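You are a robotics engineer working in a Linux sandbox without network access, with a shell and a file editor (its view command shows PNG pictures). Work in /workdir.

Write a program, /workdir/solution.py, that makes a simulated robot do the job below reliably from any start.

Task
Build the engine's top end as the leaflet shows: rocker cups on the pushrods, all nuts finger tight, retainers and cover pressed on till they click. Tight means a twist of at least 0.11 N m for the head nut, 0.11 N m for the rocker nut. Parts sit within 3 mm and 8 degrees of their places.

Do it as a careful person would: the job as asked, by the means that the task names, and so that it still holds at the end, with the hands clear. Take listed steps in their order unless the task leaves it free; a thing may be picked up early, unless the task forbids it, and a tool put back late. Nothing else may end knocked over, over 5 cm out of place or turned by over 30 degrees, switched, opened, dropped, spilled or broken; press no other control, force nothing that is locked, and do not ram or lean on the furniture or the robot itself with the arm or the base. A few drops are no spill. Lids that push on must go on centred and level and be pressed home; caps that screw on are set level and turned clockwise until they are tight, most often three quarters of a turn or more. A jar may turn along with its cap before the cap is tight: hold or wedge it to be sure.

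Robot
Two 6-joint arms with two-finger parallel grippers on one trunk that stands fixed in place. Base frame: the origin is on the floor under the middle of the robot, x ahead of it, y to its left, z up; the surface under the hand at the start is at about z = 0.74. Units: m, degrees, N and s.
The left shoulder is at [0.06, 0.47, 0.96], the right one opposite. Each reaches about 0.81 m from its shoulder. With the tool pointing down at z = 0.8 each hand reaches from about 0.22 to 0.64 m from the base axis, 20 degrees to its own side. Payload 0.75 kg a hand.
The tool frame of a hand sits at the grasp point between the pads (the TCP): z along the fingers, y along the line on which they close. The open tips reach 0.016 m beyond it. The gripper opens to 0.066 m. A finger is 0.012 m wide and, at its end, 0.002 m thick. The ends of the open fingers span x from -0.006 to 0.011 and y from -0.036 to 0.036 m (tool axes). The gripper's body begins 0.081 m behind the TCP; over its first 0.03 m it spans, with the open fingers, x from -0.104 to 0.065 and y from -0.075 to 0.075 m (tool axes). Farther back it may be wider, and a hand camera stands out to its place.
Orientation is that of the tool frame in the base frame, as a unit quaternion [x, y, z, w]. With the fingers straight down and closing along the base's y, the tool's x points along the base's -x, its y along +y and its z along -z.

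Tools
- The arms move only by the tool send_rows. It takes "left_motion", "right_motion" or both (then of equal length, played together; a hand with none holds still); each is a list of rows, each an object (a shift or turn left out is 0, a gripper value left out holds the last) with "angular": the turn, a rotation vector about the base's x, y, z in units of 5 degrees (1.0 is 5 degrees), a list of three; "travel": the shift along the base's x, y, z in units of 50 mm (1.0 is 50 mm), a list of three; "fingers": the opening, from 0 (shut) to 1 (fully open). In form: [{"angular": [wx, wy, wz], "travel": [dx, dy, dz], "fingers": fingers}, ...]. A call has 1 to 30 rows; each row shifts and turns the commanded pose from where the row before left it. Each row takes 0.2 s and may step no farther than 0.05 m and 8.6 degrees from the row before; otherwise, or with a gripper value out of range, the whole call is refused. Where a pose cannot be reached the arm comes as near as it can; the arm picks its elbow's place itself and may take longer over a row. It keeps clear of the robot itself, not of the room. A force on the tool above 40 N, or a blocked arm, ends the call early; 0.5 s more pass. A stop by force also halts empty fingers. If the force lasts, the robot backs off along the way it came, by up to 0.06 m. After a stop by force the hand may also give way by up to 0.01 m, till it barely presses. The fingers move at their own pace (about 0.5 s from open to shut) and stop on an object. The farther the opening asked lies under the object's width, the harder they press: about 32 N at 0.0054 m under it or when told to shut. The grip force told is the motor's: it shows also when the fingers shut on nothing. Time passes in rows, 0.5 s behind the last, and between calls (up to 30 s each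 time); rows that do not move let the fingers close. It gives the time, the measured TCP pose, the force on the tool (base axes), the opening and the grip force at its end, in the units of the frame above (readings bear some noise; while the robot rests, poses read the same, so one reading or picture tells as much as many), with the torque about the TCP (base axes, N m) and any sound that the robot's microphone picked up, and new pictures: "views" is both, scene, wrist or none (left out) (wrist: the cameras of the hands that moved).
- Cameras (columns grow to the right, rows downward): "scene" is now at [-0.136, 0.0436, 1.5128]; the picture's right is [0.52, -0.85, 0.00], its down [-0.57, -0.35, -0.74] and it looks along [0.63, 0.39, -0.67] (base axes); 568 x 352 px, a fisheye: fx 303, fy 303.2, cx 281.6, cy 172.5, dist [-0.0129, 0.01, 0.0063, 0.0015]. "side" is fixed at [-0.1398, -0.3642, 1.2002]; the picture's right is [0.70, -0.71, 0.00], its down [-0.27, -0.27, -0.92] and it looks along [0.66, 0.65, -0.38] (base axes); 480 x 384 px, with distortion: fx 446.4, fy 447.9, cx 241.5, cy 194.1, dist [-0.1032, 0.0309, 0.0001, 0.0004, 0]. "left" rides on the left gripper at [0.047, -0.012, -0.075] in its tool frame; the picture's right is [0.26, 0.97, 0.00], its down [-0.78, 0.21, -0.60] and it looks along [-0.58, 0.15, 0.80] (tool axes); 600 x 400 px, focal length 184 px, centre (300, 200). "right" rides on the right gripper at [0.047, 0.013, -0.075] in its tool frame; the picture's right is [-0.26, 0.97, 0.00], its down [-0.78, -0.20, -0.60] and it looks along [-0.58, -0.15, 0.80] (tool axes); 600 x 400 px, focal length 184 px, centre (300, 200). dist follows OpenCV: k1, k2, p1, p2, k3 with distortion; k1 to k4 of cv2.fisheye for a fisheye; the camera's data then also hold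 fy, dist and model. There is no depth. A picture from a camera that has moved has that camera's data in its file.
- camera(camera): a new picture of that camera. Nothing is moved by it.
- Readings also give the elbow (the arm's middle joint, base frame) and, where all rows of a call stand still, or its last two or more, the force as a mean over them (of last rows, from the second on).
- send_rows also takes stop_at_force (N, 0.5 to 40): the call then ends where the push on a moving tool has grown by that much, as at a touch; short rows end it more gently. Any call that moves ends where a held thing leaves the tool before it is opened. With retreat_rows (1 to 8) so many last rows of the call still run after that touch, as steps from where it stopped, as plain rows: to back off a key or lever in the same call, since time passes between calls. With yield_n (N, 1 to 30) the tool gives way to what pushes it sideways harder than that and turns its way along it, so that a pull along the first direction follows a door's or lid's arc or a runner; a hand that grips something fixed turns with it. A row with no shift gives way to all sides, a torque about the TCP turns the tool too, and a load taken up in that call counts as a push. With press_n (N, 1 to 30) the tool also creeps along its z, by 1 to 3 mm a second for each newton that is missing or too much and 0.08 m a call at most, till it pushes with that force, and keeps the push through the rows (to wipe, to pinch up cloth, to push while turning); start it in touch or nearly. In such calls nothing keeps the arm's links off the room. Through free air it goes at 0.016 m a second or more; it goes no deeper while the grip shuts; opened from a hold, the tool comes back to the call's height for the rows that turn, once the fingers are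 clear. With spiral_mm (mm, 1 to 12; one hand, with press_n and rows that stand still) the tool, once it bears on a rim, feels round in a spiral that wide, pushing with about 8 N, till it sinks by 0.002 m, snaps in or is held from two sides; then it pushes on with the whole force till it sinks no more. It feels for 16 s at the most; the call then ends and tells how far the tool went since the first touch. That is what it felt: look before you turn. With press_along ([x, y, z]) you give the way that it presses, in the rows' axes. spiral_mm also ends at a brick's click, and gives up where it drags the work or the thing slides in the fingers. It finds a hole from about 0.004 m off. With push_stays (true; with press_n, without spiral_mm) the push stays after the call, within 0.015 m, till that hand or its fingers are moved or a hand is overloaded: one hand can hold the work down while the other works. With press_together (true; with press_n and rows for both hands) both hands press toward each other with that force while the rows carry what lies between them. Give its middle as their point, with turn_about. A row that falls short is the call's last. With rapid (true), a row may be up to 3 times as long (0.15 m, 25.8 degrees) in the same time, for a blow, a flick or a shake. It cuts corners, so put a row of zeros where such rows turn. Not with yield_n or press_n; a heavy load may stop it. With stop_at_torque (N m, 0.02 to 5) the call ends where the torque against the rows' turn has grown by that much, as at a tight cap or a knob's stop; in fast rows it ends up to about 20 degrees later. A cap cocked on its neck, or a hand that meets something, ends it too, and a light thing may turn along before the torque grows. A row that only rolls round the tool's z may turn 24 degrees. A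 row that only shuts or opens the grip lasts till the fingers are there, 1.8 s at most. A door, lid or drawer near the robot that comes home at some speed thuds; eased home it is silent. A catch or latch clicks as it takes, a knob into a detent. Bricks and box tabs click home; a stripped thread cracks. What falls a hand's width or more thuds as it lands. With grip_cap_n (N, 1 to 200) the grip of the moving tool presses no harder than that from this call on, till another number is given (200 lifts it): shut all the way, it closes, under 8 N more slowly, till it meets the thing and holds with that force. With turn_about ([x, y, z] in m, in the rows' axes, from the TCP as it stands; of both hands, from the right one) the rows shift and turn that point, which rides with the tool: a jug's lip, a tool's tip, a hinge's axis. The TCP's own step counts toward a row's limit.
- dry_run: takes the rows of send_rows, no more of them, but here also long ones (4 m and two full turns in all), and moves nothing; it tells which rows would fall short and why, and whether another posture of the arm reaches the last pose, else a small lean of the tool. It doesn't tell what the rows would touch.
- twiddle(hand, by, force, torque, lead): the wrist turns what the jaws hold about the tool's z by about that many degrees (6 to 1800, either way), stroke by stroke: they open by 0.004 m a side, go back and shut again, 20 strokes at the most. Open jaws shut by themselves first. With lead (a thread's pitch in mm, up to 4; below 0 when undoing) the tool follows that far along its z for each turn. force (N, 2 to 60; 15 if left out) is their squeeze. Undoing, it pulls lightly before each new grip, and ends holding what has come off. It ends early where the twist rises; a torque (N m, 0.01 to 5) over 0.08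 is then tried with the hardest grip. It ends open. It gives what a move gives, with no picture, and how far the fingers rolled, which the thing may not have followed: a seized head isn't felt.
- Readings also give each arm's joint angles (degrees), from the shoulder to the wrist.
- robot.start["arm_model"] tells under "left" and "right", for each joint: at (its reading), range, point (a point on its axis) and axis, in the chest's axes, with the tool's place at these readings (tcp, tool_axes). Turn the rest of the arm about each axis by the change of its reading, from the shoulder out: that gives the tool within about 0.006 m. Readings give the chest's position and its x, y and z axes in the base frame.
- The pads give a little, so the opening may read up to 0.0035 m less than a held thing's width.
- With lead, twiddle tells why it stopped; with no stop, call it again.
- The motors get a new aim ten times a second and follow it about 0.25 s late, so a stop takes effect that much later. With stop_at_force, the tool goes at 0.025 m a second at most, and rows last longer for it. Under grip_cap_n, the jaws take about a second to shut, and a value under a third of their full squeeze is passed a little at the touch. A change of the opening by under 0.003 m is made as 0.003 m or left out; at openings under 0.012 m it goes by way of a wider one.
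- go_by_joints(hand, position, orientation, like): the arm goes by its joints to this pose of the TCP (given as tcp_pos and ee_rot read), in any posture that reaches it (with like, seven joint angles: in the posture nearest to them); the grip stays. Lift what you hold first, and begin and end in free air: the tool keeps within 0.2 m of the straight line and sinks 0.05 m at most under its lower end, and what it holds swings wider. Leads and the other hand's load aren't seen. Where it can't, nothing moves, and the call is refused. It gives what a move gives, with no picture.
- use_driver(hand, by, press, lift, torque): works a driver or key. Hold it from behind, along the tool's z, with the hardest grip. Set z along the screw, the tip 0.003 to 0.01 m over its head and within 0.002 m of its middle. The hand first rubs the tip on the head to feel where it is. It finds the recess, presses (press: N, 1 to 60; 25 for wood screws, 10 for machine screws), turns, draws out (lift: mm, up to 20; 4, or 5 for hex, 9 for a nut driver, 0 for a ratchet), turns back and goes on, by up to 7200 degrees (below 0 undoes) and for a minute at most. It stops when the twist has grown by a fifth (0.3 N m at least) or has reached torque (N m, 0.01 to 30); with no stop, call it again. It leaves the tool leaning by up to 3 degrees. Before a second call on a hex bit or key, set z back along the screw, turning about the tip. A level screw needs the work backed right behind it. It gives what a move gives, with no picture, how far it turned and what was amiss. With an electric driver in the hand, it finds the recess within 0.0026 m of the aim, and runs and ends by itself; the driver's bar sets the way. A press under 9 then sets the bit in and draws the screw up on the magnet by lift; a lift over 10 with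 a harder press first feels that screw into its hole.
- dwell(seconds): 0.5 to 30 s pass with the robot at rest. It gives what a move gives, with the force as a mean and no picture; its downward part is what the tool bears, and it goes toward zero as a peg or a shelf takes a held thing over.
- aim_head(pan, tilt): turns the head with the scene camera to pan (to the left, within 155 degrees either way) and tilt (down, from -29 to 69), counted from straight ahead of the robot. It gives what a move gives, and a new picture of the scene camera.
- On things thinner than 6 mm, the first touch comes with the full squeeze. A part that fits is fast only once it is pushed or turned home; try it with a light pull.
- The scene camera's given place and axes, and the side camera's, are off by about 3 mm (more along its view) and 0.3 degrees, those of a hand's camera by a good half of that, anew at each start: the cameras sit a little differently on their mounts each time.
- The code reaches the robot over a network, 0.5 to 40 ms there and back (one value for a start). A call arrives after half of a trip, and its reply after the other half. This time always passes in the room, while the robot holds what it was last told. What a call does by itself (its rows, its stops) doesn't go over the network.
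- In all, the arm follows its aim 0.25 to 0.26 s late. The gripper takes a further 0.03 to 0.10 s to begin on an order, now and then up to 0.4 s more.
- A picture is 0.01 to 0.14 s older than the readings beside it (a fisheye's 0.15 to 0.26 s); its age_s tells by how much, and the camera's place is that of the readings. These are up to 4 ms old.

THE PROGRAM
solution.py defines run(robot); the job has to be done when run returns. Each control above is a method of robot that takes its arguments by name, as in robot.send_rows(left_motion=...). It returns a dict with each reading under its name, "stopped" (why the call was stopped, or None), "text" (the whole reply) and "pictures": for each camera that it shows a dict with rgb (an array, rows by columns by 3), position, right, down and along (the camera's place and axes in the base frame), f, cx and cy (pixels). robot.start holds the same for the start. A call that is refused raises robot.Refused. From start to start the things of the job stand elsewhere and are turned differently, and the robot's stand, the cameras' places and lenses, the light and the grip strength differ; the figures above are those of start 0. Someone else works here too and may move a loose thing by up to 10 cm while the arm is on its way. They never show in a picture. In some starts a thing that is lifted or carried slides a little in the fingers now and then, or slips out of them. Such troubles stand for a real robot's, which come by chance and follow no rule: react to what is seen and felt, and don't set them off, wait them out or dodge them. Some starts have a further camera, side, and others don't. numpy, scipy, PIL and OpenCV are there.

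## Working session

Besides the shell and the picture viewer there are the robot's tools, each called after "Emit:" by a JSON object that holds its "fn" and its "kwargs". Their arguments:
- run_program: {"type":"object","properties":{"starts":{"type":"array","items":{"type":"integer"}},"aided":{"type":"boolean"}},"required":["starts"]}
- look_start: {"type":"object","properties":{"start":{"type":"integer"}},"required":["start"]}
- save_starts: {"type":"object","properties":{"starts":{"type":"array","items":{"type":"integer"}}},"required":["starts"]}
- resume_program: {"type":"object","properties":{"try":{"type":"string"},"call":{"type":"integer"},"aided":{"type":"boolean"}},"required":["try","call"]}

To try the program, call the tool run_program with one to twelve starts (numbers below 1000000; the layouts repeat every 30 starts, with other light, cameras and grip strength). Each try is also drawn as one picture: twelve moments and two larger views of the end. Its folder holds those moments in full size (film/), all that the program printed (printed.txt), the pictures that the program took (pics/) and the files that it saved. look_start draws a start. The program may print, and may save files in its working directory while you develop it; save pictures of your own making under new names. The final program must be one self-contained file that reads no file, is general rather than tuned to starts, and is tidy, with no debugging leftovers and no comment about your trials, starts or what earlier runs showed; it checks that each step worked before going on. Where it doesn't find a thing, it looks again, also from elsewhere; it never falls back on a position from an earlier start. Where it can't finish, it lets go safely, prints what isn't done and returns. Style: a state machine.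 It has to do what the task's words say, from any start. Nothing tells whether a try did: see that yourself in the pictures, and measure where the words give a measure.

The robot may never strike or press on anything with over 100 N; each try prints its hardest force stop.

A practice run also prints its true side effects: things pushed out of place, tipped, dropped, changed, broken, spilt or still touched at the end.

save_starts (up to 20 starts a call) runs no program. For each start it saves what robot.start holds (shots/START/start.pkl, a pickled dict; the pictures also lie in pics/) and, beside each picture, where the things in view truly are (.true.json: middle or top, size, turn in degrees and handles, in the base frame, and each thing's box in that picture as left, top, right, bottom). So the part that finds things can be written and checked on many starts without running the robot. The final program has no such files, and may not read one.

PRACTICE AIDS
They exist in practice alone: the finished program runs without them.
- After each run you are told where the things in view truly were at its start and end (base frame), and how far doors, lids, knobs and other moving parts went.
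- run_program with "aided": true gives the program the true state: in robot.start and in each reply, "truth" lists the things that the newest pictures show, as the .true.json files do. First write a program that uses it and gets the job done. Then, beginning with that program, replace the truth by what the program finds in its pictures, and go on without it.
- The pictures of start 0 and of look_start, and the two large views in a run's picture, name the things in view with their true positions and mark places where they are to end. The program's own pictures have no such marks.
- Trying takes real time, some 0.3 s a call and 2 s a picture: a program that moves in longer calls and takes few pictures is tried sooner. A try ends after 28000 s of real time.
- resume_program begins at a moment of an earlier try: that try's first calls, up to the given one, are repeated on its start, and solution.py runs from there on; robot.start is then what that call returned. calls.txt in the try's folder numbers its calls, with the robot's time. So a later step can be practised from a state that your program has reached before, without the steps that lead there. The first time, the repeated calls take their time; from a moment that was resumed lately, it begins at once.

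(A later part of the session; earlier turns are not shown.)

Emit:
{"fn": "run_program", "kwargs": {"starts": [82,84,90,91,92,93,94,95,96,97,98,99], "aided": true}}

```text
start 82: the program ran to its end; ended at 1529 s after 615 calls; force stops 0; side effects: none; picture: runs/051_start82/film.png
truly, at the start (base frame, m): locating dowel middle [0.493, 0.161, 0.76], turned -63.0 degrees; copper head gasket middle [0.326, 0.478, 0.755], turned -117.0 degrees; cylinder head middle [0.517, 0.503, 0.784], turned -94.0 degrees; valve spring middle [0.44, 0.134, 0.761], turned -63.0 degrees; engine pushrod middle [0.548, 0.055, 0.805], turned -63.0 degrees; rocker arm middle [0.465, 0.023, 0.757], turned -63.0 degrees; valve spring middle [0.463, 0.09, 0.761], turned -63.0 degrees; engine pushrod middle [0.573, 0.006, 0.805], turned -63.0 degrees; rocker arm middle [0.485, -0.017, 0.757], turned -63.0 degrees; head nut middle [0.333, 0.079, 0.761], turned -63.0 degrees; head nut middle [0.359, 0.028, 0.761], turned -63.0 degrees; head nut middle [0.386, -0.024, 0.761], turned -63.0 degrees; head nut middle [0.412, -0.076, 0.761], turned -63.0 degrees; spring retainer middle [0.386, 0.107, 0.754], turned -63.0 degrees; rocker nut middle [0.53, -0.041, 0.757], turned -63.0 degrees; spring retainer middle [0.409, 0.062, 0.754], turned -63.0 degrees
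truly, at the end (base frame, m): copper head gasket middle [0.455, 0.34, 0.823], turned -90.0 degrees; cylinder head middle [0.452, 0.339, 0.868], turned -90.0 degrees; valve spring middle [0.432, 0.36, 0.871], turned -41.0 degrees; engine pushrod middle [0.481, 0.36, 0.841], turned -33.0 degrees; rocker arm middle [0.458, 0.361, 0.9], turned -98.0 degrees; valve spring middle [0.432, 0.317, 0.871], turned -41.0 degrees; engine pushrod middle [0.482, 0.318, 0.841], turned -161.0 degrees; rocker arm middle [0.459, 0.318, 0.9], turned -92.0 degrees; head nut middle [0.412, 0.394, 0.865], turned -32.0 degrees; head nut middle [0.498, 0.286, 0.865], turned -31.0 degrees; head nut middle [0.412, 0.286, 0.865], turned -51.0 degrees; head nut middle [0.498, 0.394, 0.865], turned -17.0 degrees; spring retainer middle [0.432, 0.36, 0.886], turned -30.0 degrees; rocker nut middle [0.456, 0.318, 0.912], turned -29.0 degrees; spring retainer middle [0.432, 0.318, 0.886], turned -40.0 degrees; rocker nut middle [0.456, 0.36, 0.912], turned -44.0 degrees
approach: there is no way to grip the rocker as it seems to lie
The top end is built.

start 84: the program ran to its end; ended at 467 s after 93 calls; force stops 0; side effects: none; picture: runs/051_start84/film.png
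truly, at the start (base frame, m): copper head gasket middle [0.315, 0.583, 0.755], turned -75.0 degrees; cylinder head middle [0.511, 0.574, 0.784], turned -66.0 degrees; valve spring middle [0.517, 0.11, 0.761], turned -119.0 degrees; engine pushrod middle [0.511, -0.024, 0.805], turned -119.0 degrees; rocker arm middle [0.439, 0.028, 0.757], turned -119.0 degrees; valve spring middle [0.493, 0.067, 0.761], turned -119.0 degrees; engine pushrod middle [0.484, -0.072, 0.805], turned -119.0 degrees; rocker arm middle [0.417, -0.011, 0.757], turned -119.0 degrees; head nut middle [0.412, 0.169, 0.761], turned -119.0 degrees; head nut middle [0.384, 0.118, 0.761], turned -119.0 degrees; head nut middle [0.356, 0.068, 0.761], turned -119.0 degrees; head nut middle [0.327, 0.017, 0.761], turned -119.0 degrees; spring retainer middle [0.464, 0.14, 0.754], turned -119.0 degrees; rocker nut middle [0.421, -0.062, 0.757], turned -119.0 degrees; spring retainer middle [0.44, 0.096, 0.754], turned -119.0 degrees; rocker nut middle [0.369, -0.032, 0.757], turned -119.0 degrees
truly, at the end (base frame, m): copper head gasket middle [0.455, 0.34, 0.823], turned -90.0 degrees; cylinder head middle [0.511, 0.574, 0.784], turned -66.0 degrees; valve spring middle [0.518, 0.11, 0.761], turned -119.0 degrees; engine pushrod middle [0.511, -0.024, 0.805], turned -119.0 degrees; rocker arm middle [0.439, 0.028, 0.757], turned -119.0 degrees; valve spring middle [0.493, 0.066, 0.761], turned -119.0 degrees; engine pushrod middle [0.485, -0.072, 0.805], turned -119.0 degrees; rocker arm middle [0.417, -0.011, 0.757], turned -119.0 degrees; head nut middle [0.413, 0.169, 0.761], turned -119.0 degrees; head nut middle [0.385, 0.118, 0.761], turned -119.0 degrees; head nut middle [0.356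, 0.068, 0.761], turned -119.0 degrees; head nut middle [0.328, 0.017, 0.761], turned -119.0 degrees; spring retainer middle [0.465, 0.139, 0.754], turned -119.0 degrees; rocker nut middle [0.421, -0.062, 0.757], turned -119.0 degrees; spring retainer middle [0.441, 0.096, 0.754], turned -119.0 degrees; rocker nut middle [0.369, -0.032, 0.757], turned -119.0 degrees
approach: there is no way to grip the head as it seems to lie
approach: there is no way to grip the head as it seems to lie
approach: there is no way to grip the head as it seems to lie
approach: there is no way to grip the head as it seems to lie
approach: there is no way to grip the head as it seems to lie
approach: there is no way to grip the head as it seems to lie
approach: there is no way to grip the head as it seems to lie
approach: there is no way to grip the head as it seems to lie
approach: there is no way to grip the head as it seems to lie
approach: there is no way to grip the head as it seems to lie
approach: there is no way to grip the head as it seems to lie
approach: there is no way to grip the head as it seems to lie
approach: there is no way to grip the head as it seems to lie
approach: there is no way to grip the head as it seems to lie
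approach: there is no way to grip the head as it seems to lie
approach: there is no way to grip the head as it seems to lie
Not done: head, head nut, head nut, head nut, head nut, spring, spring, retainer, retainer, pushrod, pushrod, rocker, rocker, rocker nut, rocker nut, cover

start 90: the program ran to its end; ended at 1487 s after 638 calls; force stops 0; side effects: none; picture: runs/051_start90/film.png
truly, at the start (base frame, m): locating dowel middle [0.566, 0.089, 0.76], turned -111.0 degrees; locating dowel middle [0.548, 0.042, 0.76], turned -111.0 degrees; copper head gasket middle [0.355, 0.532, 0.755], turned -76.0 degrees; cylinder head middle [0.53, 0.536, 0.784], turned -76.0 degrees; valve spring middle [0.51, 0.11, 0.761], turned -111.0 degrees; engine pushrod middle [0.522, -0.023, 0.805], turned -111.0 degrees; rocker arm middle [0.444, 0.018, 0.757], turned -111.0 degrees; valve spring middle [0.492, 0.064, 0.761], turned -111.0 degrees; engine pushrod middle [0.503, -0.075, 0.805], turned -111.0 degrees; rocker arm middle [0.427, -0.024, 0.757], turned -111.0 degrees; head nut middle [0.398, 0.153, 0.761], turned -111.0 degrees; head nut middle [0.377, 0.099, 0.761], turned -111.0 degrees; head nut middle [0.356, 0.045, 0.761], turned -111.0 degrees; head nut middle [0.335, -0.009, 0.761], turned -111.0 degrees; spring retainer middle [0.454, 0.132, 0.754], turned -111.0 degrees; rocker nut middle [0.439, -0.074, 0.757], turned -111.0 degrees
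truly, at the end (base frame, m): locating dowel middle [0.445, 0.394, 0.824], turned -79.0 degrees; locating dowel middle [0.445, 0.286, 0.824], turned -68.0 degrees; copper head gasket middle [0.454, 0.341, 0.823], turned -90.0 degrees; cylinder head middle [0.451, 0.339, 0.868], turned -90.0 degrees; valve spring middle [0.431, 0.361, 0.871], turned -90.0 degrees; engine pushrod middle [0.482, 0.361, 0.841], turned -57.0 degrees; rocker arm middle [0.456, 0.36, 0.9], turned -90.0 degrees; valve spring middle [0.432, 0.319, 0.871], turned -55.0 degrees; engine pushrod middle [0.481, 0.319, 0.841], turned 171.0 degrees; rocker arm middle [0.458, 0.318, 0.9], turned -92.0 degrees; head nut middle [0.412, 0.394, 0.865], turned -89.0 degrees; head nut middle [0.498, 0.286, 0.865], turned -95.0 degrees; head nut middle [0.412, 0.286, 0.865], turned -109.0 degrees; head nut middle [0.498, 0.394, 0.865], turned -89.0 degrees; spring retainer middle [0.432, 0.361, 0.886], turned -89.0 degrees; rocker nut middle [0.455, 0.318, 0.912], turned -101.0 degrees
The top end is built.

start 91: the program ran to its end; ended at 1398 s after 589 calls; force stops 0; side effects: none; picture: runs/051_start91/film.png
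truly, at the start (base frame, m): locating dowel middle [0.576, 0.067, 0.76], turned -116.0 degrees; locating dowel middle [0.554, 0.022, 0.76], turned -116.0 degrees; copper head gasket middle [0.357, 0.589, 0.755], turned -86.0 degrees; cylinder head middle [0.526, 0.54, 0.784], turned -101.0 degrees; valve spring middle [0.522, 0.093, 0.761], turned -116.0 degrees; engine pushrod middle [0.523, -0.041, 0.805], turned -116.0 degrees; rocker arm middle [0.448, 0.007, 0.757], turned -116.0 degrees; valve spring middle [0.5, 0.048, 0.761], turned -116.0 degrees; engine pushrod middle [0.499, -0.09, 0.805], turned -116.0 degrees; rocker arm middle [0.428, -0.034, 0.757], turned -116.0 degrees; head nut middle [0.414, 0.146, 0.761], turned -116.0 degrees; head nut middle [0.389, 0.094, 0.761], turned -116.0 degrees; head nut middle [0.363, 0.042, 0.761], turned -116.0 degrees; head nut middle [0.338, -0.01, 0.761], turned -116.0 degrees; spring retainer middle [0.468, 0.12, 0.754], turned -116.0 degrees; rocker nut middle [0.435, -0.084, 0.757], turned -116.0 degrees
truly, at the end (base frame, m): locating dowel middle [0.445, 0.394, 0.824], turned -80.0 degrees; locating dowel middle [0.445, 0.286, 0.824], turned -70.0 degrees; copper head gasket middle [0.454, 0.339, 0.823], turned -90.0 degrees; cylinder head middle [0.451, 0.341, 0.868], turned -90.0 degrees; valve spring middle [0.431, 0.361, 0.871], turned -88.0 degrees; engine pushrod middle [0.481, 0.362, 0.841], turned 149.0 degrees; rocker arm middle [0.456, 0.361, 0.9], turned -91.0 degrees; valve spring middle [0.432, 0.32, 0.871], turned -80.0 degrees; engine pushrod middle [0.48, 0.32, 0.841], turned 161.0 degrees; rocker arm middle [0.456, 0.32, 0.9], turned -90.0 degrees; head nut middle [0.412, 0.394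, 0.865], turned -89.0 degrees; head nut middle [0.498, 0.286, 0.865], turned -91.0 degrees; head nut middle [0.412, 0.286, 0.865], turned -109.0 degrees; head nut middle [0.498, 0.394, 0.865], turned -88.0 degrees; spring retainer middle [0.431, 0.361, 0.886], turned -97.0 degrees; rocker nut middle [0.455, 0.32, 0.912], turned -99.0 degrees
The top end is built.

start 92: the program ran to its end; ended at 1368 s after 584 calls; force stops 0; side effects: none; picture: runs/051_start92/film.png
truly, at the start (base frame, m): locating dowel middle [0.496, 0.108, 0.76], turned -108.0 degrees; copper head gasket middle [0.33, 0.576, 0.755], turned -113.0 degrees; cylinder head middle [0.505, 0.534, 0.784], turned -65.0 degrees; valve spring middle [0.455, 0.174, 0.761], turned -108.0 degrees; engine pushrod middle [0.474, 0.041, 0.805], turned -108.0 degrees; rocker arm middle [0.394, 0.078, 0.757], turned -108.0 degrees; valve spring middle [0.439, 0.127, 0.761], turned -108.0 degrees; engine pushrod middle [0.457, -0.011, 0.805], turned -108.0 degrees; rocker arm middle [0.38, 0.036, 0.757], turned -108.0 degrees; head nut middle [0.341, 0.211, 0.761], turned -108.0 degrees; head nut middle [0.323, 0.156, 0.761], turned -108.0 degrees; head nut middle [0.305, 0.101, 0.761], turned -108.0 degrees; head nut middle [0.287, 0.046, 0.761], turned -108.0 degrees; spring retainer middle [0.398, 0.193, 0.754], turned -108.0 degrees; rocker nut middle [0.393, -0.013, 0.757], turned -108.0 degrees; spring retainer middle [0.382, 0.145, 0.754], turned -108.0 degrees
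truly, at the end (base frame, m): locating dowel middle [0.445, 0.286, 0.824], turned -41.0 degrees; copper head gasket middle [0.455, 0.34, 0.823], turned -90.0 degrees; cylinder head middle [0.452, 0.34, 0.868], turned -90.0 degrees; valve spring middle [0.432, 0.361, 0.871], turned -120.0 degrees; engine pushrod middle [0.482, 0.361, 0.841], turned -60.0 degrees; rocker arm middle [0.457, 0.361, 0.9], turned -91.0 degrees; valve spring middle [0.432, 0.319, 0.871], turned -79.0 degrees; engine pushrod middle [0.482, 0.319, 0.841], turned -60.0 degrees; rocker arm middle [0.457, 0.319, 0.9], turned -91.0 degrees; head nut middle [0.412, 0.394, 0.865], turned -27.0 degrees; head nut middle [0.498, 0.286, 0.865], turned -94.0 degrees; head nut middle [0.412, 0.286, 0.865], turned -110.0 degrees; head nut middle [0.498, 0.394, 0.865], turned -86.0 degrees; spring retainer middle [0.431, 0.361, 0.886], turned -169.0 degrees; rocker nut middle [0.456, 0.319, 0.912], turned -104.0 degrees; spring retainer middle [0.432, 0.319, 0.886], turned -81.0 degrees
insert: the retainer has swung round in the fingers
The top end is built.

start 93: the program ran to its end; ended at 1385 s after 582 calls; force stops 0; side effects: none; picture: runs/051_start93/film.png
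truly, at the start (base frame, m): locating dowel middle [0.547, 0.152, 0.76], turned -83.0 degrees; locating dowel middle [0.553, 0.103, 0.76], turned -83.0 degrees; copper head gasket middle [0.433, 0.564, 0.755], turned -105.0 degrees; cylinder head middle [0.593, 0.566, 0.784], turned -87.0 degrees; valve spring middle [0.488, 0.145, 0.761], turned -83.0 degrees; engine pushrod middle [0.561, 0.033, 0.805], turned -83.0 degrees; rocker arm middle [0.473, 0.032, 0.757], turned -83.0 degrees; valve spring middle [0.494, 0.095, 0.761], turned -83.0 degrees; engine pushrod middle [0.568, -0.022, 0.805], turned -83.0 degrees; rocker arm middle [0.478, -0.012, 0.757], turned -83.0 degrees; head nut middle [0.368, 0.131, 0.761], turned -83.0 degrees; head nut middle [0.375, 0.073, 0.761], turned -83.0 degrees; head nut middle [0.382, 0.016, 0.761], turned -83.0 degrees; head nut middle [0.389, -0.042, 0.761], turned -83.0 degrees; spring retainer middle [0.428, 0.138, 0.754], turned -83.0 degrees; rocker nut middle [0.511, -0.051, 0.757], turned -83.0 degrees
truly, at the end (base frame, m): locating dowel middle [0.495, 0.394, 0.824], turned -70.0 degrees; locating dowel middle [0.495, 0.286, 0.824], turned -60.0 degrees; copper head gasket middle [0.505, 0.34, 0.823], turned -90.0 degrees; cylinder head middle [0.5, 0.339, 0.868], turned -90.0 degrees; valve spring middle [0.481, 0.36, 0.871], turned -51.0 degrees; engine pushrod middle [0.531, 0.36, 0.841], turned -50.0 degrees; rocker arm middle [0.505, 0.36, 0.9], turned -91.0 degrees; valve spring middle [0.481, 0.317, 0.871], turned -41.0 degrees; engine pushrod middle [0.53, 0.319, 0.841], turned -150.0 degrees; rocker arm middle [0.505, 0.318, 0.9], turned -91.0 degrees; head nut middle [0.462, 0.394, 0.865], turned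 -95.0 degrees; head nut middle [0.548, 0.286, 0.865], turned -90.0 degrees; head nut middle [0.462, 0.286, 0.865], turned -49.0 degrees; head nut middle [0.548, 0.394, 0.865], turned -28.0 degrees; spring retainer middle [0.48, 0.36, 0.886], turned -50.0 degrees; rocker nut middle [0.504, 0.318, 0.912], turned -135.0 degrees
The top end is built.

start 94: the program ran to its end; ended at 1297 s after 554 calls; force stops 0; side effects: none; picture: runs/051_start94/film.png
truly, at the start (base frame, m): locating dowel middle [0.513, 0.194, 0.76], turned -93.0 degrees; locating dowel middle [0.51, 0.145, 0.76], turned -93.0 degrees; copper head gasket middle [0.322, 0.485, 0.755], turned -121.0 degrees; cylinder head middle [0.529, 0.512, 0.784], turned -83.0 degrees; valve spring middle [0.453, 0.197, 0.761], turned -93.0 degrees; engine pushrod middle [0.507, 0.075, 0.805], turned -93.0 degrees; rocker arm middle [0.419, 0.089, 0.757], turned -93.0 degrees; valve spring middle [0.45, 0.148, 0.761], turned -93.0 degrees; engine pushrod middle [0.504, 0.02, 0.805], turned -93.0 degrees; rocker arm middle [0.417, 0.044, 0.757], turned -93.0 degrees; head nut middle [0.333, 0.204, 0.761], turned -93.0 degrees; head nut middle [0.33, 0.146, 0.761], turned -93.0 degrees; head nut middle [0.327, 0.088, 0.761], turned -93.0 degrees; head nut middle [0.324, 0.03, 0.761], turned -93.0 degrees; spring retainer middle [0.393, 0.201, 0.754], turned -93.0 degrees; rocker nut middle [0.443, 0.001, 0.757], turned -93.0 degrees
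truly, at the end (base frame, m): locating dowel middle [0.445, 0.394, 0.824], turned -101.0 degrees; locating dowel middle [0.445, 0.286, 0.824], turned -50.0 degrees; copper head gasket middle [0.456, 0.339, 0.823], turned -90.0 degrees; cylinder head middle [0.452, 0.339, 0.868], turned -90.0 degrees; valve spring middle [0.433, 0.36, 0.871], turned -126.0 degrees; engine pushrod middle [0.481, 0.36, 0.841], turned -60.0 degrees; rocker arm middle [0.457, 0.36, 0.9], turned -91.0 degrees; valve spring middle [0.432, 0.317, 0.871], turned -70.0 degrees; engine pushrod middle [0.481, 0.318, 0.841], turned -51.0 degrees; rocker arm middle [0.457, 0.318, 0.9], turned -90.0 degrees; head nut middle [0.412, 0.394, 0.865], turned -92.0 degrees; head nut middle [0.498, 0.286, 0.865], turned -90.0 degrees; head nut middle [0.412, 0.286, 0.865], turned -109.0 degrees; head nut middle [0.498, 0.394, 0.865], turned -88.0 degrees; spring retainer middle [0.432, 0.36, 0.886], turned -180.0 degrees; rocker nut middle [0.456, 0.318, 0.912], turned -96.0 degrees
The top end is built.

start 95: the program ran to its end; ended at 1322 s after 567 calls; force stops 0; side effects: none; picture: runs/051_start95/film.png
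truly, at the start (base frame, m): locating dowel middle [0.536, 0.134, 0.76], turned -110.0 degrees; locating dowel middle [0.519, 0.087, 0.76], turned -110.0 degrees; copper head gasket middle [0.295, 0.498, 0.755], turned -93.0 degrees; cylinder head middle [0.499, 0.54, 0.784], turned -83.0 degrees; valve spring middle [0.479, 0.154, 0.761], turned -110.0 degrees; engine pushrod middle [0.495, 0.021, 0.805], turned -110.0 degrees; rocker arm middle [0.415, 0.06, 0.757], turned -110.0 degrees; valve spring middle [0.462, 0.107, 0.761], turned -110.0 degrees; engine pushrod middle [0.477, -0.031, 0.805], turned -110.0 degrees; rocker arm middle [0.4, 0.018, 0.757], turned -110.0 degrees; head nut middle [0.366, 0.194, 0.761], turned -110.0 degrees; head nut middle [0.347, 0.14, 0.761], turned -110.0 degrees; head nut middle [0.327, 0.085, 0.761], turned -110.0 degrees; head nut middle [0.307, 0.031, 0.761], turned -110.0 degrees; spring retainer middle [0.423, 0.174, 0.754], turned -110.0 degrees; rocker nut middle [0.413, -0.032, 0.757], turned -110.0 degrees
truly, at the end (base frame, m): locating dowel middle [0.445, 0.394, 0.824], turned -90.0 degrees; locating dowel middle [0.445, 0.286, 0.824], turned -40.0 degrees; copper head gasket middle [0.455, 0.34, 0.823], turned -90.0 degrees; cylinder head middle [0.45, 0.341, 0.868], turned -90.0 degrees; valve spring middle [0.43, 0.361, 0.871], turned -68.0 degrees; engine pushrod middle [0.48, 0.361, 0.841], turned -59.0 degrees; rocker arm middle [0.457, 0.361, 0.9], turned -92.0 degrees; valve spring middle [0.43, 0.319, 0.871], turned -72.0 degrees; engine pushrod middle [0.481, 0.319, 0.841], turned -57.0 degrees; rocker arm middle [0.456, 0.319, 0.9], turned -91.0 degrees; head nut middle [0.412, 0.394, 0.865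], turned -29.0 degrees; head nut middle [0.498, 0.286, 0.865], turned -102.0 degrees; head nut middle [0.412, 0.286, 0.865], turned -114.0 degrees; head nut middle [0.498, 0.394, 0.865], turned -84.0 degrees; spring retainer middle [0.43, 0.362, 0.886], turned -57.0 degrees; rocker nut middle [0.454, 0.32, 0.912], turned -101.0 degrees
The top end is built.

start 96: the program ran to its end; ended at 1374 s after 578 calls; force stops 0; side effects: none; picture: runs/051_start96/film.png
truly, at the start (base frame, m): locating dowel middle [0.557, 0.115, 0.76], turned -110.0 degrees; locating dowel middle [0.541, 0.068, 0.76], turned -110.0 degrees; copper head gasket middle [0.325, 0.543, 0.755], turned -105.0 degrees; cylinder head middle [0.494, 0.54, 0.784], turned -111.0 degrees; valve spring middle [0.501, 0.135, 0.761], turned -110.0 degrees; engine pushrod middle [0.517, 0.002, 0.805], turned -110.0 degrees; rocker arm middle [0.438, 0.041, 0.757], turned -110.0 degrees; valve spring middle [0.484, 0.088, 0.761], turned -110.0 degrees; engine pushrod middle [0.499, -0.05, 0.805], turned -110.0 degrees; rocker arm middle [0.423, -0.001, 0.757], turned -110.0 degrees; head nut middle [0.388, 0.175, 0.761], turned -110.0 degrees; head nut middle [0.368, 0.121, 0.761], turned -110.0 degrees; head nut middle [0.349, 0.066, 0.761], turned -110.0 degrees; head nut middle [0.33, 0.011, 0.761], turned -110.0 degrees; spring retainer middle [0.444, 0.155, 0.754], turned -110.0 degrees; rocker nut middle [0.435, -0.05, 0.757], turned -110.0 degrees
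truly, at the end (base frame, m): locating dowel middle [0.445, 0.394, 0.824], turned -79.0 degrees; locating dowel middle [0.445, 0.286, 0.824], turned -67.0 degrees; copper head gasket middle [0.455, 0.34, 0.823], turned -90.0 degrees; cylinder head middle [0.45, 0.341, 0.868], turned -90.0 degrees; valve spring middle [0.431, 0.362, 0.871], turned -68.0 degrees; engine pushrod middle [0.481, 0.362, 0.841], turned -57.0 degrees; rocker arm middle [0.456, 0.362, 0.9], turned -91.0 degrees; valve spring middle [0.43, 0.319, 0.871], turned -79.0 degrees; engine pushrod middle [0.48, 0.319, 0.841], turned -58.0 degrees; rocker arm middle [0.456, 0.32, 0.9], turned -90.0 degrees; head nut middle [0.412, 0.394, 0.865], turned -32.0 degrees; head nut middle [0.498, 0.286, 0.865], turned -96.0 degrees; head nut middle [0.412, 0.286, 0.865], turned -111.0 degrees; head nut middle [0.498, 0.394, 0.865], turned -85.0 degrees; spring retainer middle [0.43, 0.362, 0.886], turned -89.0 degrees; rocker nut middle [0.454, 0.32, 0.912], turned -100.0 degrees
The top end is built.

start 97: the program ran to its end; ended at 488 s after 87 calls; force stops 0; side effects: none; picture: runs/051_start97/film.png
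truly, at the start (base frame, m): locating dowel middle [0.533, 0.158, 0.76], turned -99.0 degrees; locating dowel middle [0.526, 0.109, 0.76], turned -99.0 degrees; copper head gasket middle [0.311, 0.476, 0.755], turned -107.0 degrees; cylinder head middle [0.518, 0.572, 0.784], turned -63.0 degrees; valve spring middle [0.474, 0.167, 0.761], turned -99.0 degrees; engine pushrod middle [0.515, 0.039, 0.805], turned -99.0 degrees; rocker arm middle [0.43, 0.063, 0.757], turned -99.0 degrees; valve spring middle [0.467, 0.118, 0.761], turned -99.0 degrees; engine pushrod middle [0.507, -0.015, 0.805], turned -99.0 degrees; rocker arm middle [0.423, 0.018, 0.757], turned -99.0 degrees; head nut middle [0.355, 0.185, 0.761], turned -99.0 degrees; head nut middle [0.347, 0.128, 0.761], turned -99.0 degrees; head nut middle [0.338, 0.07, 0.761], turned -99.0 degrees; head nut middle [0.329, 0.013, 0.761], turned -99.0 degrees; spring retainer middle [0.415, 0.176, 0.754], turned -99.0 degrees; rocker nut middle [0.444, -0.028, 0.757], turned -99.0 degrees
truly, at the end (base frame, m): locating dowel middle [0.445, 0.394, 0.824], turned -69.0 degrees; locating dowel middle [0.445, 0.286, 0.824], turned -52.0 degrees; copper head gasket middle [0.456, 0.34, 0.823], turned -90.0 degrees; cylinder head middle [0.518, 0.572, 0.784], turned -63.0 degrees; valve spring middle [0.474, 0.167, 0.761], turned -99.0 degrees; engine pushrod middle [0.515, 0.039, 0.805], turned -99.0 degrees; rocker arm middle [0.43, 0.063, 0.757], turned -99.0 degrees; valve spring middle [0.467, 0.118, 0.761], turned -99.0 degrees; engine pushrod middle [0.507, -0.015, 0.805], turned -99.0 degrees; rocker arm middle [0.423, 0.018, 0.757], turned -99.0 degrees; head nut middle [0.355, 0.185, 0.761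], turned -99.0 degrees; head nut middle [0.347, 0.128, 0.761], turned -99.0 degrees; head nut middle [0.338, 0.07, 0.761], turned -99.0 degrees; head nut middle [0.329, 0.013, 0.761], turned -99.0 degrees; spring retainer middle [0.415, 0.176, 0.754], turned -99.0 degrees; rocker nut middle [0.444, -0.028, 0.757], turned -99.0 degrees
approach: there is no way to grip the head as it seems to lie
approach: there is no way to grip the head as it seems to lie
approach: there is no way to grip the head as it seems to lie
approach: there is no way to grip the head as it seems to lie
approach: there is no way to grip the head as it seems to lie
approach: there is no way to grip the head as it seems to lie
approach: there is no way to grip the head as it seems to lie
approach: there is no way to grip the head as it seems to lie
approach: there is no way to grip the head as it seems to lie
approach: there is no way to grip the head as it seems to lie
approach: there is no way to grip the head as it seems to lie
approach: there is no way to grip the head as it seems to lie
approach: there is no way to grip the head as it seems to lie
approach: there is no way to grip the head as it seems to lie
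approach: there is no way to grip the head as it seems to lie
approach: there is no way to grip the head as it seems to lie
Not done: head, head nut, head nut, head nut, head nut, spring, spring, retainer, retainer, pushrod, pushrod, rocker, rocker, rocker nut, rocker nut, cover

start 98: the program ran to its end; ended at 1376 s after 579 calls; force stops 0; side effects: none; picture: runs/051_start98/film.png
truly, at the start (base frame, m): locating dowel middle [0.486, 0.192, 0.76], turned -79.0 degrees; locating dowel middle [0.495, 0.143, 0.76], turned -79.0 degrees; copper head gasket middle [0.299, 0.494, 0.755], turned -81.0 degrees; cylinder head middle [0.51, 0.552, 0.784], turned -122.0 degrees; valve spring middle [0.427, 0.18, 0.761], turned -79.0 degrees; engine pushrod middle [0.508, 0.074, 0.805], turned -79.0 degrees; rocker arm middle [0.42, 0.067, 0.757], turned -79.0 degrees; valve spring middle [0.436, 0.131, 0.761], turned -79.0 degrees; engine pushrod middle [0.519, 0.02, 0.805], turned -79.0 degrees; rocker arm middle [0.428, 0.023, 0.757], turned -79.0 degrees; head nut middle [0.309, 0.158, 0.761], turned -79.0 degrees; head nut middle [0.32, 0.101, 0.761], turned -79.0 degrees; head nut middle [0.331, 0.044, 0.761], turned -79.0 degrees; head nut middle [0.342, -0.013, 0.761], turned -79.0 degrees; spring retainer middle [0.368, 0.169, 0.754], turned -79.0 degrees; rocker nut middle [0.464, -0.013, 0.757], turned -79.0 degrees
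truly, at the end (base frame, m): locating dowel middle [0.445, 0.394, 0.824], turned -80.0 degrees; locating dowel middle [0.445, 0.286, 0.824], turned -37.0 degrees; copper head gasket middle [0.454, 0.339, 0.823], turned -90.0 degrees; cylinder head middle [0.451, 0.339, 0.868], turned -90.0 degrees; valve spring middle [0.432, 0.36, 0.871], turned -89.0 degrees; engine pushrod middle [0.481, 0.36, 0.841], turned -50.0 degrees; rocker arm middle [0.457, 0.36, 0.9], turned -90.0 degrees; valve spring middle [0.431, 0.318, 0.871], turned -49.0 degrees; engine pushrod middle [0.481, 0.318, 0.841], turned -37.0 degrees; rocker arm middle [0.457, 0.318, 0.9], turned -91.0 degrees; head nut middle [0.412, 0.394, 0.865], turned -30.0 degrees; head nut middle [0.498, 0.286, 0.865], turned -31.0 degrees; head nut middle [0.412, 0.286, 0.865], turned -50.0 degrees; head nut middle [0.498, 0.394, 0.865], turned -26.0 degrees; spring retainer middle [0.432, 0.36, 0.886], turned -57.0 degrees; rocker nut middle [0.455, 0.318, 0.912], turned -98.0 degrees
The top end is built.

start 99: the program ran to its end; ended at 1385 s after 583 calls; force stops 0; side effects: none; picture: runs/051_start99/film.png
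truly, at the start (base frame, m): locating dowel middle [0.501, 0.185, 0.76], turned -94.0 degrees; locating dowel middle [0.497, 0.135, 0.76], turned -94.0 degrees; copper head gasket middle [0.337, 0.532, 0.755], turned -55.0 degrees; cylinder head middle [0.524, 0.567, 0.784], turned -90.0 degrees; valve spring middle [0.441, 0.19, 0.761], turned -94.0 degrees; engine pushrod middle [0.492, 0.066, 0.805], turned -94.0 degrees; rocker arm middle [0.405, 0.082, 0.757], turned -94.0 degrees; valve spring middle [0.437, 0.14, 0.761], turned -94.0 degrees; engine pushrod middle [0.488, 0.011, 0.805], turned -94.0 degrees; rocker arm middle [0.401, 0.037, 0.757], turned -94.0 degrees; head nut middle [0.321, 0.198, 0.761], turned -94.0 degrees; head nut middle [0.317, 0.14, 0.761], turned -94.0 degrees; head nut middle [0.313, 0.083, 0.761], turned -94.0 degrees; head nut middle [0.309, 0.025, 0.761], turned -94.0 degrees; spring retainer middle [0.381, 0.194, 0.754], turned -94.0 degrees; rocker nut middle [0.427, -0.007, 0.757], turned -94.0 degrees
truly, at the end (base frame, m): locating dowel middle [0.445, 0.394, 0.824], turned -90.0 degrees; locating dowel middle [0.445, 0.286, 0.824], turned -38.0 degrees; copper head gasket middle [0.456, 0.339, 0.823], turned -90.0 degrees; cylinder head middle [0.452, 0.34, 0.868], turned -89.0 degrees; valve spring middle [0.431, 0.361, 0.871], turned -19.0 degrees; engine pushrod middle [0.482, 0.361, 0.841], turned -64.0 degrees; rocker arm middle [0.458, 0.361, 0.9], turned -88.0 degrees; valve spring middle [0.432, 0.319, 0.871], turned -70.0 degrees; engine pushrod middle [0.482, 0.319, 0.841], turned -50.0 degrees; rocker arm middle [0.457, 0.319, 0.9], turned -90.0 degrees; head nut middle [0.412, 0.394, 0.865], turned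 -89.0 degrees; head nut middle [0.498, 0.286, 0.865], turned -93.0 degrees; head nut middle [0.412, 0.286, 0.865], turned -107.0 degrees; head nut middle [0.498, 0.394, 0.865], turned -86.0 degrees; spring retainer middle [0.431, 0.361, 0.886], turned 16.0 degrees; rocker nut middle [0.456, 0.319, 0.912], turned -118.0 degrees
The top end is built.
```

```bash
cd /workdir; for s in 84 97; do grep -n -A7 'approach head' runs/051_start$s/log.txt | sed -n 1,22p | cut -c1-200; ls runs/051_start$s/ck* | tr '\n' ' ' | sed 's/runs.051_start...//g'; echo; done
```

```text
85:== 62 approach head left 16 tries 0 cpu 31
86-!! approach: there is no way to grip the head as it seems to lie
87-    Grip yaw 0 tilt 0 rake 0 [ 16.  24.  94.   4.  60. -73.] [512.9 576.2 739.6] [ -0.1  -0.1 113.8]
88-== 62 search head left 16 tries 0 cpu 32
89-  63 t163 travel err [ 0.4 -1.1  0.2] [ 0.2 -0.2 -0.4] F[-3  0  0] gap 65.7/0N block:0.71 cover:0.86 head:0.66  
90-    found 0.73 [512.6 576.3 739.4] [ -0.2   0.3 113.8] lean 0 4s
91-  64 t172 travel err [ 1.1  1.5 -0. ] [0.1 0.1 0.3] F[0 0 0] gap 65.7/0N block:0.68 tray:0.56 head:0.59  
92-    found 0.71 [512.4 575.4 738.7] [ -0.5   0.2 114.1] lean 0 7s
93:== 64 approach head left 16 tries 1 cpu 44
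94-!! approach: there is no way to grip the head as it seems to lie
95-    Grip yaw 0 tilt 0 rake 0 [-28.  21.  80.  19.  79. -96.] [512.4 575.4 738.7] [ -0.5   0.2 114.1]
96-== 64 search head left 16 tries 1 cpu 44
97-  65 t184 travel err [-1.3  0.2 -0.2] [ 0.3  0.1 -0.3] F[ 1  0 -2] gap 65.7/0N block:0.68 cover:0.88 head:0.66  
98-    found 0.74 [512.7 576.4 739.6] [ -0.2   0.3 113.9] lean 0 4s
99-  66 t193 travel err [0.1 1.3 1.4] [-0.1 -0.1  0.3] F[0 0 0] gap 65.7/0N block:0.70 tray:0.54 head:0.62  
100-    found 0.73 [512.7 575.5 739. ] [ -0.5   0.2 114.1] lean 0 7s
101:== 66 approach head left 16 tries 2 cpu 55
102-!! approach: there is no way to grip the head as it seems to lie
103-    Grip yaw 0 tilt 0 rake 0 [-28.  21.  80.  20.  79. -96.] [512.7 575.5 739. ] [ -0.5   0.2 114.1]
104-== 66 search head left 16 tries 2 cpu 56
105-  67 t205 travel err [-0.2  0.3  1.3] [ 0.4 -0.2 -0.2] F[ 2  1 -1] gap 65.7/0N block:0.70 cover:0.88 head:0.66  
106-    found 0.74 [512.7 576.5 739.7] [ -0.3   0.3 113.9] lean 0 3s
ck_0011_44.30.pkl ck_0016_56.70.pkl ck_0017_62.10.pkl ck_0027_78.60.pkl ck_0032_92.20.pkl ck_0033_96.30.pkl ck_0046_117.80.pkl ck_0052_134.40.pkl ck_0053_139.80.pkl ck_0062_155.80.pkl ck_0064_172.30.pkl ck_0066_193.30.pkl ck_0068_213.60.pkl ck_0070_233.90.pkl ck_0072_253.40.pkl ck_0074_273.30.pkl ck_0076_293.80.pkl ck_0078_314.20.pkl ck_0080_334.70.pkl ck_0082_355.00.pkl ck_0084_375.50.pkl ck_0086_396.50.pkl ck_0088_416.10.pkl ck_0090_436.10.pkl ck_0092_455.90.pkl 
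77:== 56 approach head left 16 tries 0 cpu 30
78-!! approach: there is no way to grip the head as it seems to lie
79-    Grip yaw 0 tilt 0 rake 0 [ 16.  25.  93.   3.  61. -72.] [518.9 576.6 739. ] [ -0.1  -0.1 116.7]
80-== 56 search head left 16 tries 0 cpu 30
81-  57 t166 travel err [ 0.1 -0.8  2.1] [ 0.1 -0.  -0.4] F[-2 -1 -1] gap 65.5/0N block:0.83 cover:0.90 head:0.66  
82-    found 0.75 [518.9 576.6 739.2] [  0.    0.5 116.7] lean 0 3s
83-  58 t175 travel err [1.3 1.  0.9] [ 0.1 -0.2  0.3] F[-2 -2  0] gap 65.5/0N block:0.65 head:0.60  
84-    found 0.72 [520.  576.4 738.2] [ -0.6  -0.  117. ] lean 1 6s
85:== 58 approach head left 16 tries 1 cpu 41
86-!! approach: there is no way to grip the head as it seems to lie
87-    Grip yaw 0 tilt 0 rake 0 [-27.  22.  78.  19.  80. -95.] [520.  576.4 738.2] [ -0.6  -0.  117. ]
88-== 58 search head left 16 tries 1 cpu 41
89-  59 t186 travel err [-1.4  0.5 -0.3] [ 0.1  0.1 -0.2] F[5 1 2] gap 65.5/0N block:0.86 cover:0.89 head:0.66  
90-    found 0.75 [518.8 576.7 739.3] [ -0.    0.5 116.7] lean 0 5s
91-  60 t196 travel err [ 0.5  0.8 -0. ] [ 0.3 -0.  -0.1] F[-2 -2  0] gap 65.5/0N block:0.65 tray:0.56 head:0.60  
92-    found 0.72 [519.6 576.3 738.5] [ -0.5   0.1 116.9] lean 0 7s
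93:== 60 approach head left 16 tries 2 cpu 55
94-!! approach: there is no way to grip the head as it seems to lie
95-    Grip yaw 0 tilt 0 rake 0 [-27.  22.  79.  18.  80. -96.] [519.6 576.3 738.5] [ -0.5   0.1 116.9]
96-== 60 search head left 16 tries 2 cpu 55
97-  61 t209 travel err [-0.7 -0.8 -1.2] [ 0.1  0.3 -0.1] F[2 0 0] gap 65.5/0N block:0.83 cover:0.90 head:0.66  
98-    found 0.75 [519.  576.8 739.2] [ -0.1   0.5 116.7] lean 0 4s
ck_0011_43.30.pkl ck_0017_56.90.pkl ck_0018_62.70.pkl ck_0026_76.70.pkl ck_0028_87.20.pkl ck_0034_108.60.pkl ck_0035_112.40.pkl ck_0041_123.70.pkl ck_0047_139.40.pkl ck_0048_143.90.pkl ck_0056_159.00.pkl ck_0058_174.70.pkl ck_0060_196.20.pkl ck_0062_217.70.pkl ck_0064_239.80.pkl ck_0066_262.30.pkl ck_0068_283.10.pkl ck_0070_305.50.pkl ck_0072_327.20.pkl ck_0074_348.50.pkl ck_0076_371.10.pkl ck_0078_392.80.pkl ck_0080_415.70.pkl ck_0082_436.90.pkl ck_0084_456.80.pkl ck_0086_477.50.pkl 
```

```bash
cd /workdir; cat src/j_plan.py; cat dev/t22.py | head -30
```

```text
# ------------------------------------------------------------------ choosing grips


def grip_pose(kind, pose, axes, rake=0.0):
    """The tool's pose for taking a thing at pose; with rake, the thing lies that far off the middle of the fingers."""
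    tool = frame(carry(pose, kind.at) - axes @ (kind.pinch + (0, rake, 0)), axes)
    lowest = carry(tool, np.concatenate(both_sides(TIP_CORNERS, kind.width + 2 * abs(rake))))[:, 2].min()
    return raised(tool, max(pose[2, 3] + kind.low, TABLE - 0.8) - lowest)


def reach(world, tool):
    return norm(tool[:3, 3] - WRIST * tool[:3, 2] - world.chain.shoulder)


def lever(world, tool):
    """How far out the weight of the hand and its load acts on the shoulder."""
    return norm((tool[:3, 3] - 0.63 * WRIST * tool[:3, 2] - world.chain.shoulder)[:2])


def stance_cost(world, room, tool, opening, rise):
    """How awkward it is to come down by `rise` to this pose of the tool; None if it cannot be done."""
    if max(reach(world, tool), reach(world, raised(tool, rise))) > REACH + 8:
        return None
    q, above = world.solve(tool), world.solve(raised(tool, rise))
    if q is None or above is None or min(q[2], above[2]) < 30 * DEG or abs(q[4]) < 10 * DEG or max(abs(q[5]), abs(above[5])) > 160 * DEG:
        return None
    points, sizes = hand_points(opening)
    clear = [room.clearance(carry(raised(tool, height), points), sizes, 10) for height in (0, 6, 18)]
    if min(clear) < -1.5:
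        return None
    return (3 * max(0.0, 1 - min(clear)) + 0.4 * max(0.0, 7 - min(clear[1:])) + (q[5] / (80 * DEG)) ** 2
            + (q[3] / (50 * DEG)) ** 2 + max(0.0, 45 - q[2] / DEG) / 10 + max(0.0, q[4] / DEG - 105) / 5
            + 12 * world.shuns(tool))


class Grip:
    """A grip on a part that stands upright."""

    def __init__(self, kind, yaw, tilt, roll, rake):
        self.kind, self.yaw, self.tilt, self.roll, self.rake = kind, yaw, tilt, roll, rake
        self.spot = np.r_[kind.at[:2], min(kind.low + 5, kind.height)]    # the point of the part between the pads
        self.width = kind.width
        self.opening = min(OPEN, kind.width + kind.spare + 2 * abs(rake))
        self.depth = kind.height - kind.low    # how far the fingertips come down beside the part
        self.serves = True                     # the part can be fitted in this grip

    def tool(self, pose, above=0.0):
        """Round things are gripped at a yaw in the room, all others at a yaw of their own."""
        yaw = self.yaw + (heading(pose) if self.kind.closings else 0.0)
        return raised(grip_pose(self.kind, pose, pointing(yaw, self.tilt, self.roll), self.rake), above)


def choose_grip(world, room, thing, tilts, target):
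    """The handiest grip on a thing; if a target is given, the same grip must serve there too."""
    kind, pose = thing.kind, world.pose(thing)
    yaws = np.radians([c - 90 for c in kind.closings] if kind.closings else range(-180, 180, 12))
    best = (math.inf, None)
    for rake, roll in ((0, 0), (9, 0), (-9, 0), (18, 0), (-18, 0), (18, 8), (-18, -8), (18, -8), (-18, 8)):
        for tilt in tilts:
            for yaw in yaws:
                cost = abs(tilt - kind.tilt) / 8 + abs(rake) / 3 + abs(roll) + 3 * bool(kind.pitch and tilt)
                grip = Grip(kind, yaw, tilt * DEG, roll * DEG, rake)
                stances = [grip.tool(pose)] + ([] if target is None else [target @ inverse(pose) @ grip.tool(pose)])
                for tool, opening in zip(stances, (grip.opening, kind.width + 8)):
                    more = stance_cost(world, room, tool, opening, kind.rise) if cost < best[0] else None
                    cost = math.inf if more is None else cost + more
                if cost < best[0]:
                    best = cost, grip
        if kind is not ROCKER:
            break
    return best[1]


class SideGrip:
    """A grip on a part that has fallen over; its yaw counts from the heading of the part's long axis."""

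    def __init__(self, kind, yaw, tilt, roll, waist, floor, cramped):
        self.kind, self.yaw, self.tilt, self.roll, self.floor = kind, yaw, tilt, roll, floor
        self.spot = np.array([0.0, 0.0, waist])
        self.width = kind.height if abs(math.sin(yaw)) > 0.7 else kind.width
        self.opening = self.width + (5 if cramped else 11) + 10 * abs(math.sin(2 * yaw))
        self.depth = kind.width
        self.bite = 1 if kind is ROCKER else 2 if cramped else 5    # how far the fingertips reach beyond the spot
        # The hand leans over the part's top for the grip, and may lean the other way to stand the part up.
        self.turn = -tilt * math.cos(yaw) + (40 if tilt > 0 else 48) * DEG
        self.serves = kind is PUSHROD and tilt < 0 and self.turn > 78 * DEG and 60 < waist < 75 and not roll

    def tool(self, pose, above=0.0):
        long = pose[:3, 1 if self.kind is ROCKER else 2]
        axes = spin(self.roll * long) @ pointing(math.atan2(long[1], long[0]) + self.yaw, self.tilt)
        tool = frame(carry(pose, self.spot) - axes @ (3.3, 0, TIP - self.bite), axes)
        lowest = carry(tool, np.concatenate(both_sides(TIP_CORNERS, self.width)))[:, 2].min()
        return raised(tool, above + max(0.0, self.floor - 0.5 - lowest))


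def choose_side_grip(world, room, kind, pose, most=math.inf):
    """The cost of the handiest grip on a fallen part, and that grip; best is one in which the part can be stood up."""
    waists = {PUSHROD: (68, 82, 95), ROCKER: (7,)}.get(kind, [max(kind.height - 7, kind.height / 2)])
    options, best = [], (most, None)
    for yaw in (0, 180, 90, -90)[:4 if kind.size < 25 else 2]:
        for waist in waists if yaw % 180 == 0 else [kind.height / 2]:
            floor = room.floor(carry(pose, [(0, 0, waist)]))[0]
            for skew, roll, cramped in [(0, 0, False)] + [(skew, roll, True) for skew in (0, 20, -20) for roll in (0, 20, -20)]:
                awkward = 6 * cramped + (abs(skew) + 2 * abs(roll)) / 7
                for tilt in range(-40, 49, 4 + 4 * bool(skew or roll)):
                    grip = SideGrip(kind, (yaw + skew) * DEG, tilt * DEG, roll * DEG, waist, floor, cramped)
                    stands = grip.serves if kind is PUSHROD else kind is not ROCKER and grip.turn > 92 * DEG - kind.topple
                    options.append((awkward + (22 - grip.turn / DEG / 4 if stands else 14 + abs(tilt) / 8 + yaw % 180 / 30), grip))
    for cost, grip in sorted(options, key=lambda option: option[0]):
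        more = stance_cost(world, room, grip.tool(pose), grip.opening, 30) if cost < best[0] else None
        if more is not None and cost + more < best[0]:
            best = cost + more, grip
    return best if best[1] else (math.inf, None)


def open_spots(world, room, ground, radius):
    """Level places within easy reach, with as much room round them as may be."""
    places = np.c_[ground[:, :2], room.floor(ground)]
    places = places[np.ptp([room.floor(places + point) for point in disc(radius + 8, 0)], axis=0) < 1]
    others = np.concatenate([carry(inverse(back), kind.skin) for kind, back, _ in room.items])
    free = np.array([norm((others[others[:, 2] > place[2] + 3] - place)[:, :2], axis=1).min() for place in places])
    score = np.minimum(free, 100) - 0.3 * abs(norm((places - world.chain.shoulder)[:, :2], axis=1) - 400)
    score[(free < radius + 12) | (places[:, 2] > TABLE + 12)] = -np.inf
    spots = []
    while len(spots) < 10 and score.max() > -np.inf:
        spots.append(places[score.argmax()])
        score[norm(places - spots[-1], axis=1) < 40] = -np.inf
    return spots


def choose_spot(world, thing, ground, opening):
    """The tool's pose for letting go of a held part so that it settles as nearly upright as may be, and its pose then."""
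    kind, room, wrist = thing.kind, Room(world), -thing.pose[2, :3]
    spots, fingers = open_spots(world, room, ground, kind.size / 2), np.concatenate(both_sides(FINGER, opening))
    for rest in kind.rests:
        lying, best = lean(rest) > 1, (math.inf, None, None)
        if lying and kind is not ROCKER:
            rest = rest @ flat(yaw=math.atan2(rest[2, 1], rest[2, 0]) - math.atan2(wrist[1], wrist[0]))
        for short, drop in [(kind.topple * share, drop) for drop in (0.5, 8, 16) for share in (0, 0.4, 0.7, 1)]:
            held = frame(axes=swing(rest[:3, :3] @ wrist, UP, short)) @ rest
            tool = held @ inverse(thing.pose)
            height = drop - min(carry(held, kind.skin)[:, 2].min(), carry(tool, fingers)[:, 2].min())
            for place in [flat(*spot, yaw * DEG) for spot in spots for yaw in range(0, 360, 30)] * bool(lean(tool) > 114 * DEG):
                cost = short / DEG / 3 + drop
                more = stance_cost(world, room, raised(place, height) @ tool, opening, 25) if cost < best[0] else None
                cost = math.inf if more is None else cost + more
                if lying and cost < best[0]:
                    cost += choose_side_grip(world, room, kind, place @ rest, min(best[0] - cost, 8 if kind is PUSHROD else 18))[0]
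                if cost < best[0]:
                    best = cost, raised(place, height) @ tool, place @ rest
        if best[1] is not None:
            return best[1:]
    raise Trouble(f"there is no room to set the {kind.name} down")
"""offline replay from a checkpoint, printing how the search weighs its guesses"""
from h import *
import h
h.LOG[0]=open('/dev/null','w');World.study=h._study
d,n,k=sys.argv[1],int(sys.argv[2]),int(sys.argv[3])
r=Play('/workdir/runs/'+d,n+k);b=restore(sorted(glob.glob('/workdir/runs/%s/ck_%04d*'%(d,n)))[0],r)
last=[c for c in r.c[:n+1] if not isinstance(c[2],str) and 'left' in c[2]['pictures']][-1];b.hand.picture=Picture(unpack(last[2])['pictures']['left'])
W=Scene.weigh
def weigh(s,g,at_home=False):
    p,sc=W(s,g,at_home);k=s.kind
    if r.n>=n+k_ and lean(g)<0.3: print(r.n,id(s)%1000,pose6(g),'->',pose6(p),'%.2f'%sc,at_home,'%.1f %.1f'%(s.room.clearance(carry(raised(p,3.5),k.skin)),s.room.clearance(carry(p,k.skin))))
    return p,sc
k_=k;Scene.weigh=weigh
try:
    while b.state: b.step()
except End: pass
pic=b.hand.picture if False else None
r=Play('/workdir/runs/'+d,n+k);w=b.world;pic=Picture(unpack(r.c[n+k][2])['pictures']['left']);back=inverse(w.camera());im=pic.rgb[:,:,::-1].copy()
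for o in w.things:
    P=carry(back@w.pose(o),o.kind.skin);hull=cv2.convexHull(np.round(np.clip(pic.project(P),-4000,4000)).astype(np.int32));cv2.polylines(im,[hull],True,(0,255,255),1)
    u=pic.project(carry(back@w.pose(b.job.thing),(0,0,7)))
    if cv2.pointPolygonTest(hull,u,False)>0: print(o.kind.name,P[:,2].min().round(),P[:,2].max().round())
cv2.imwrite('/workdir/tmp/m.png',im)
```

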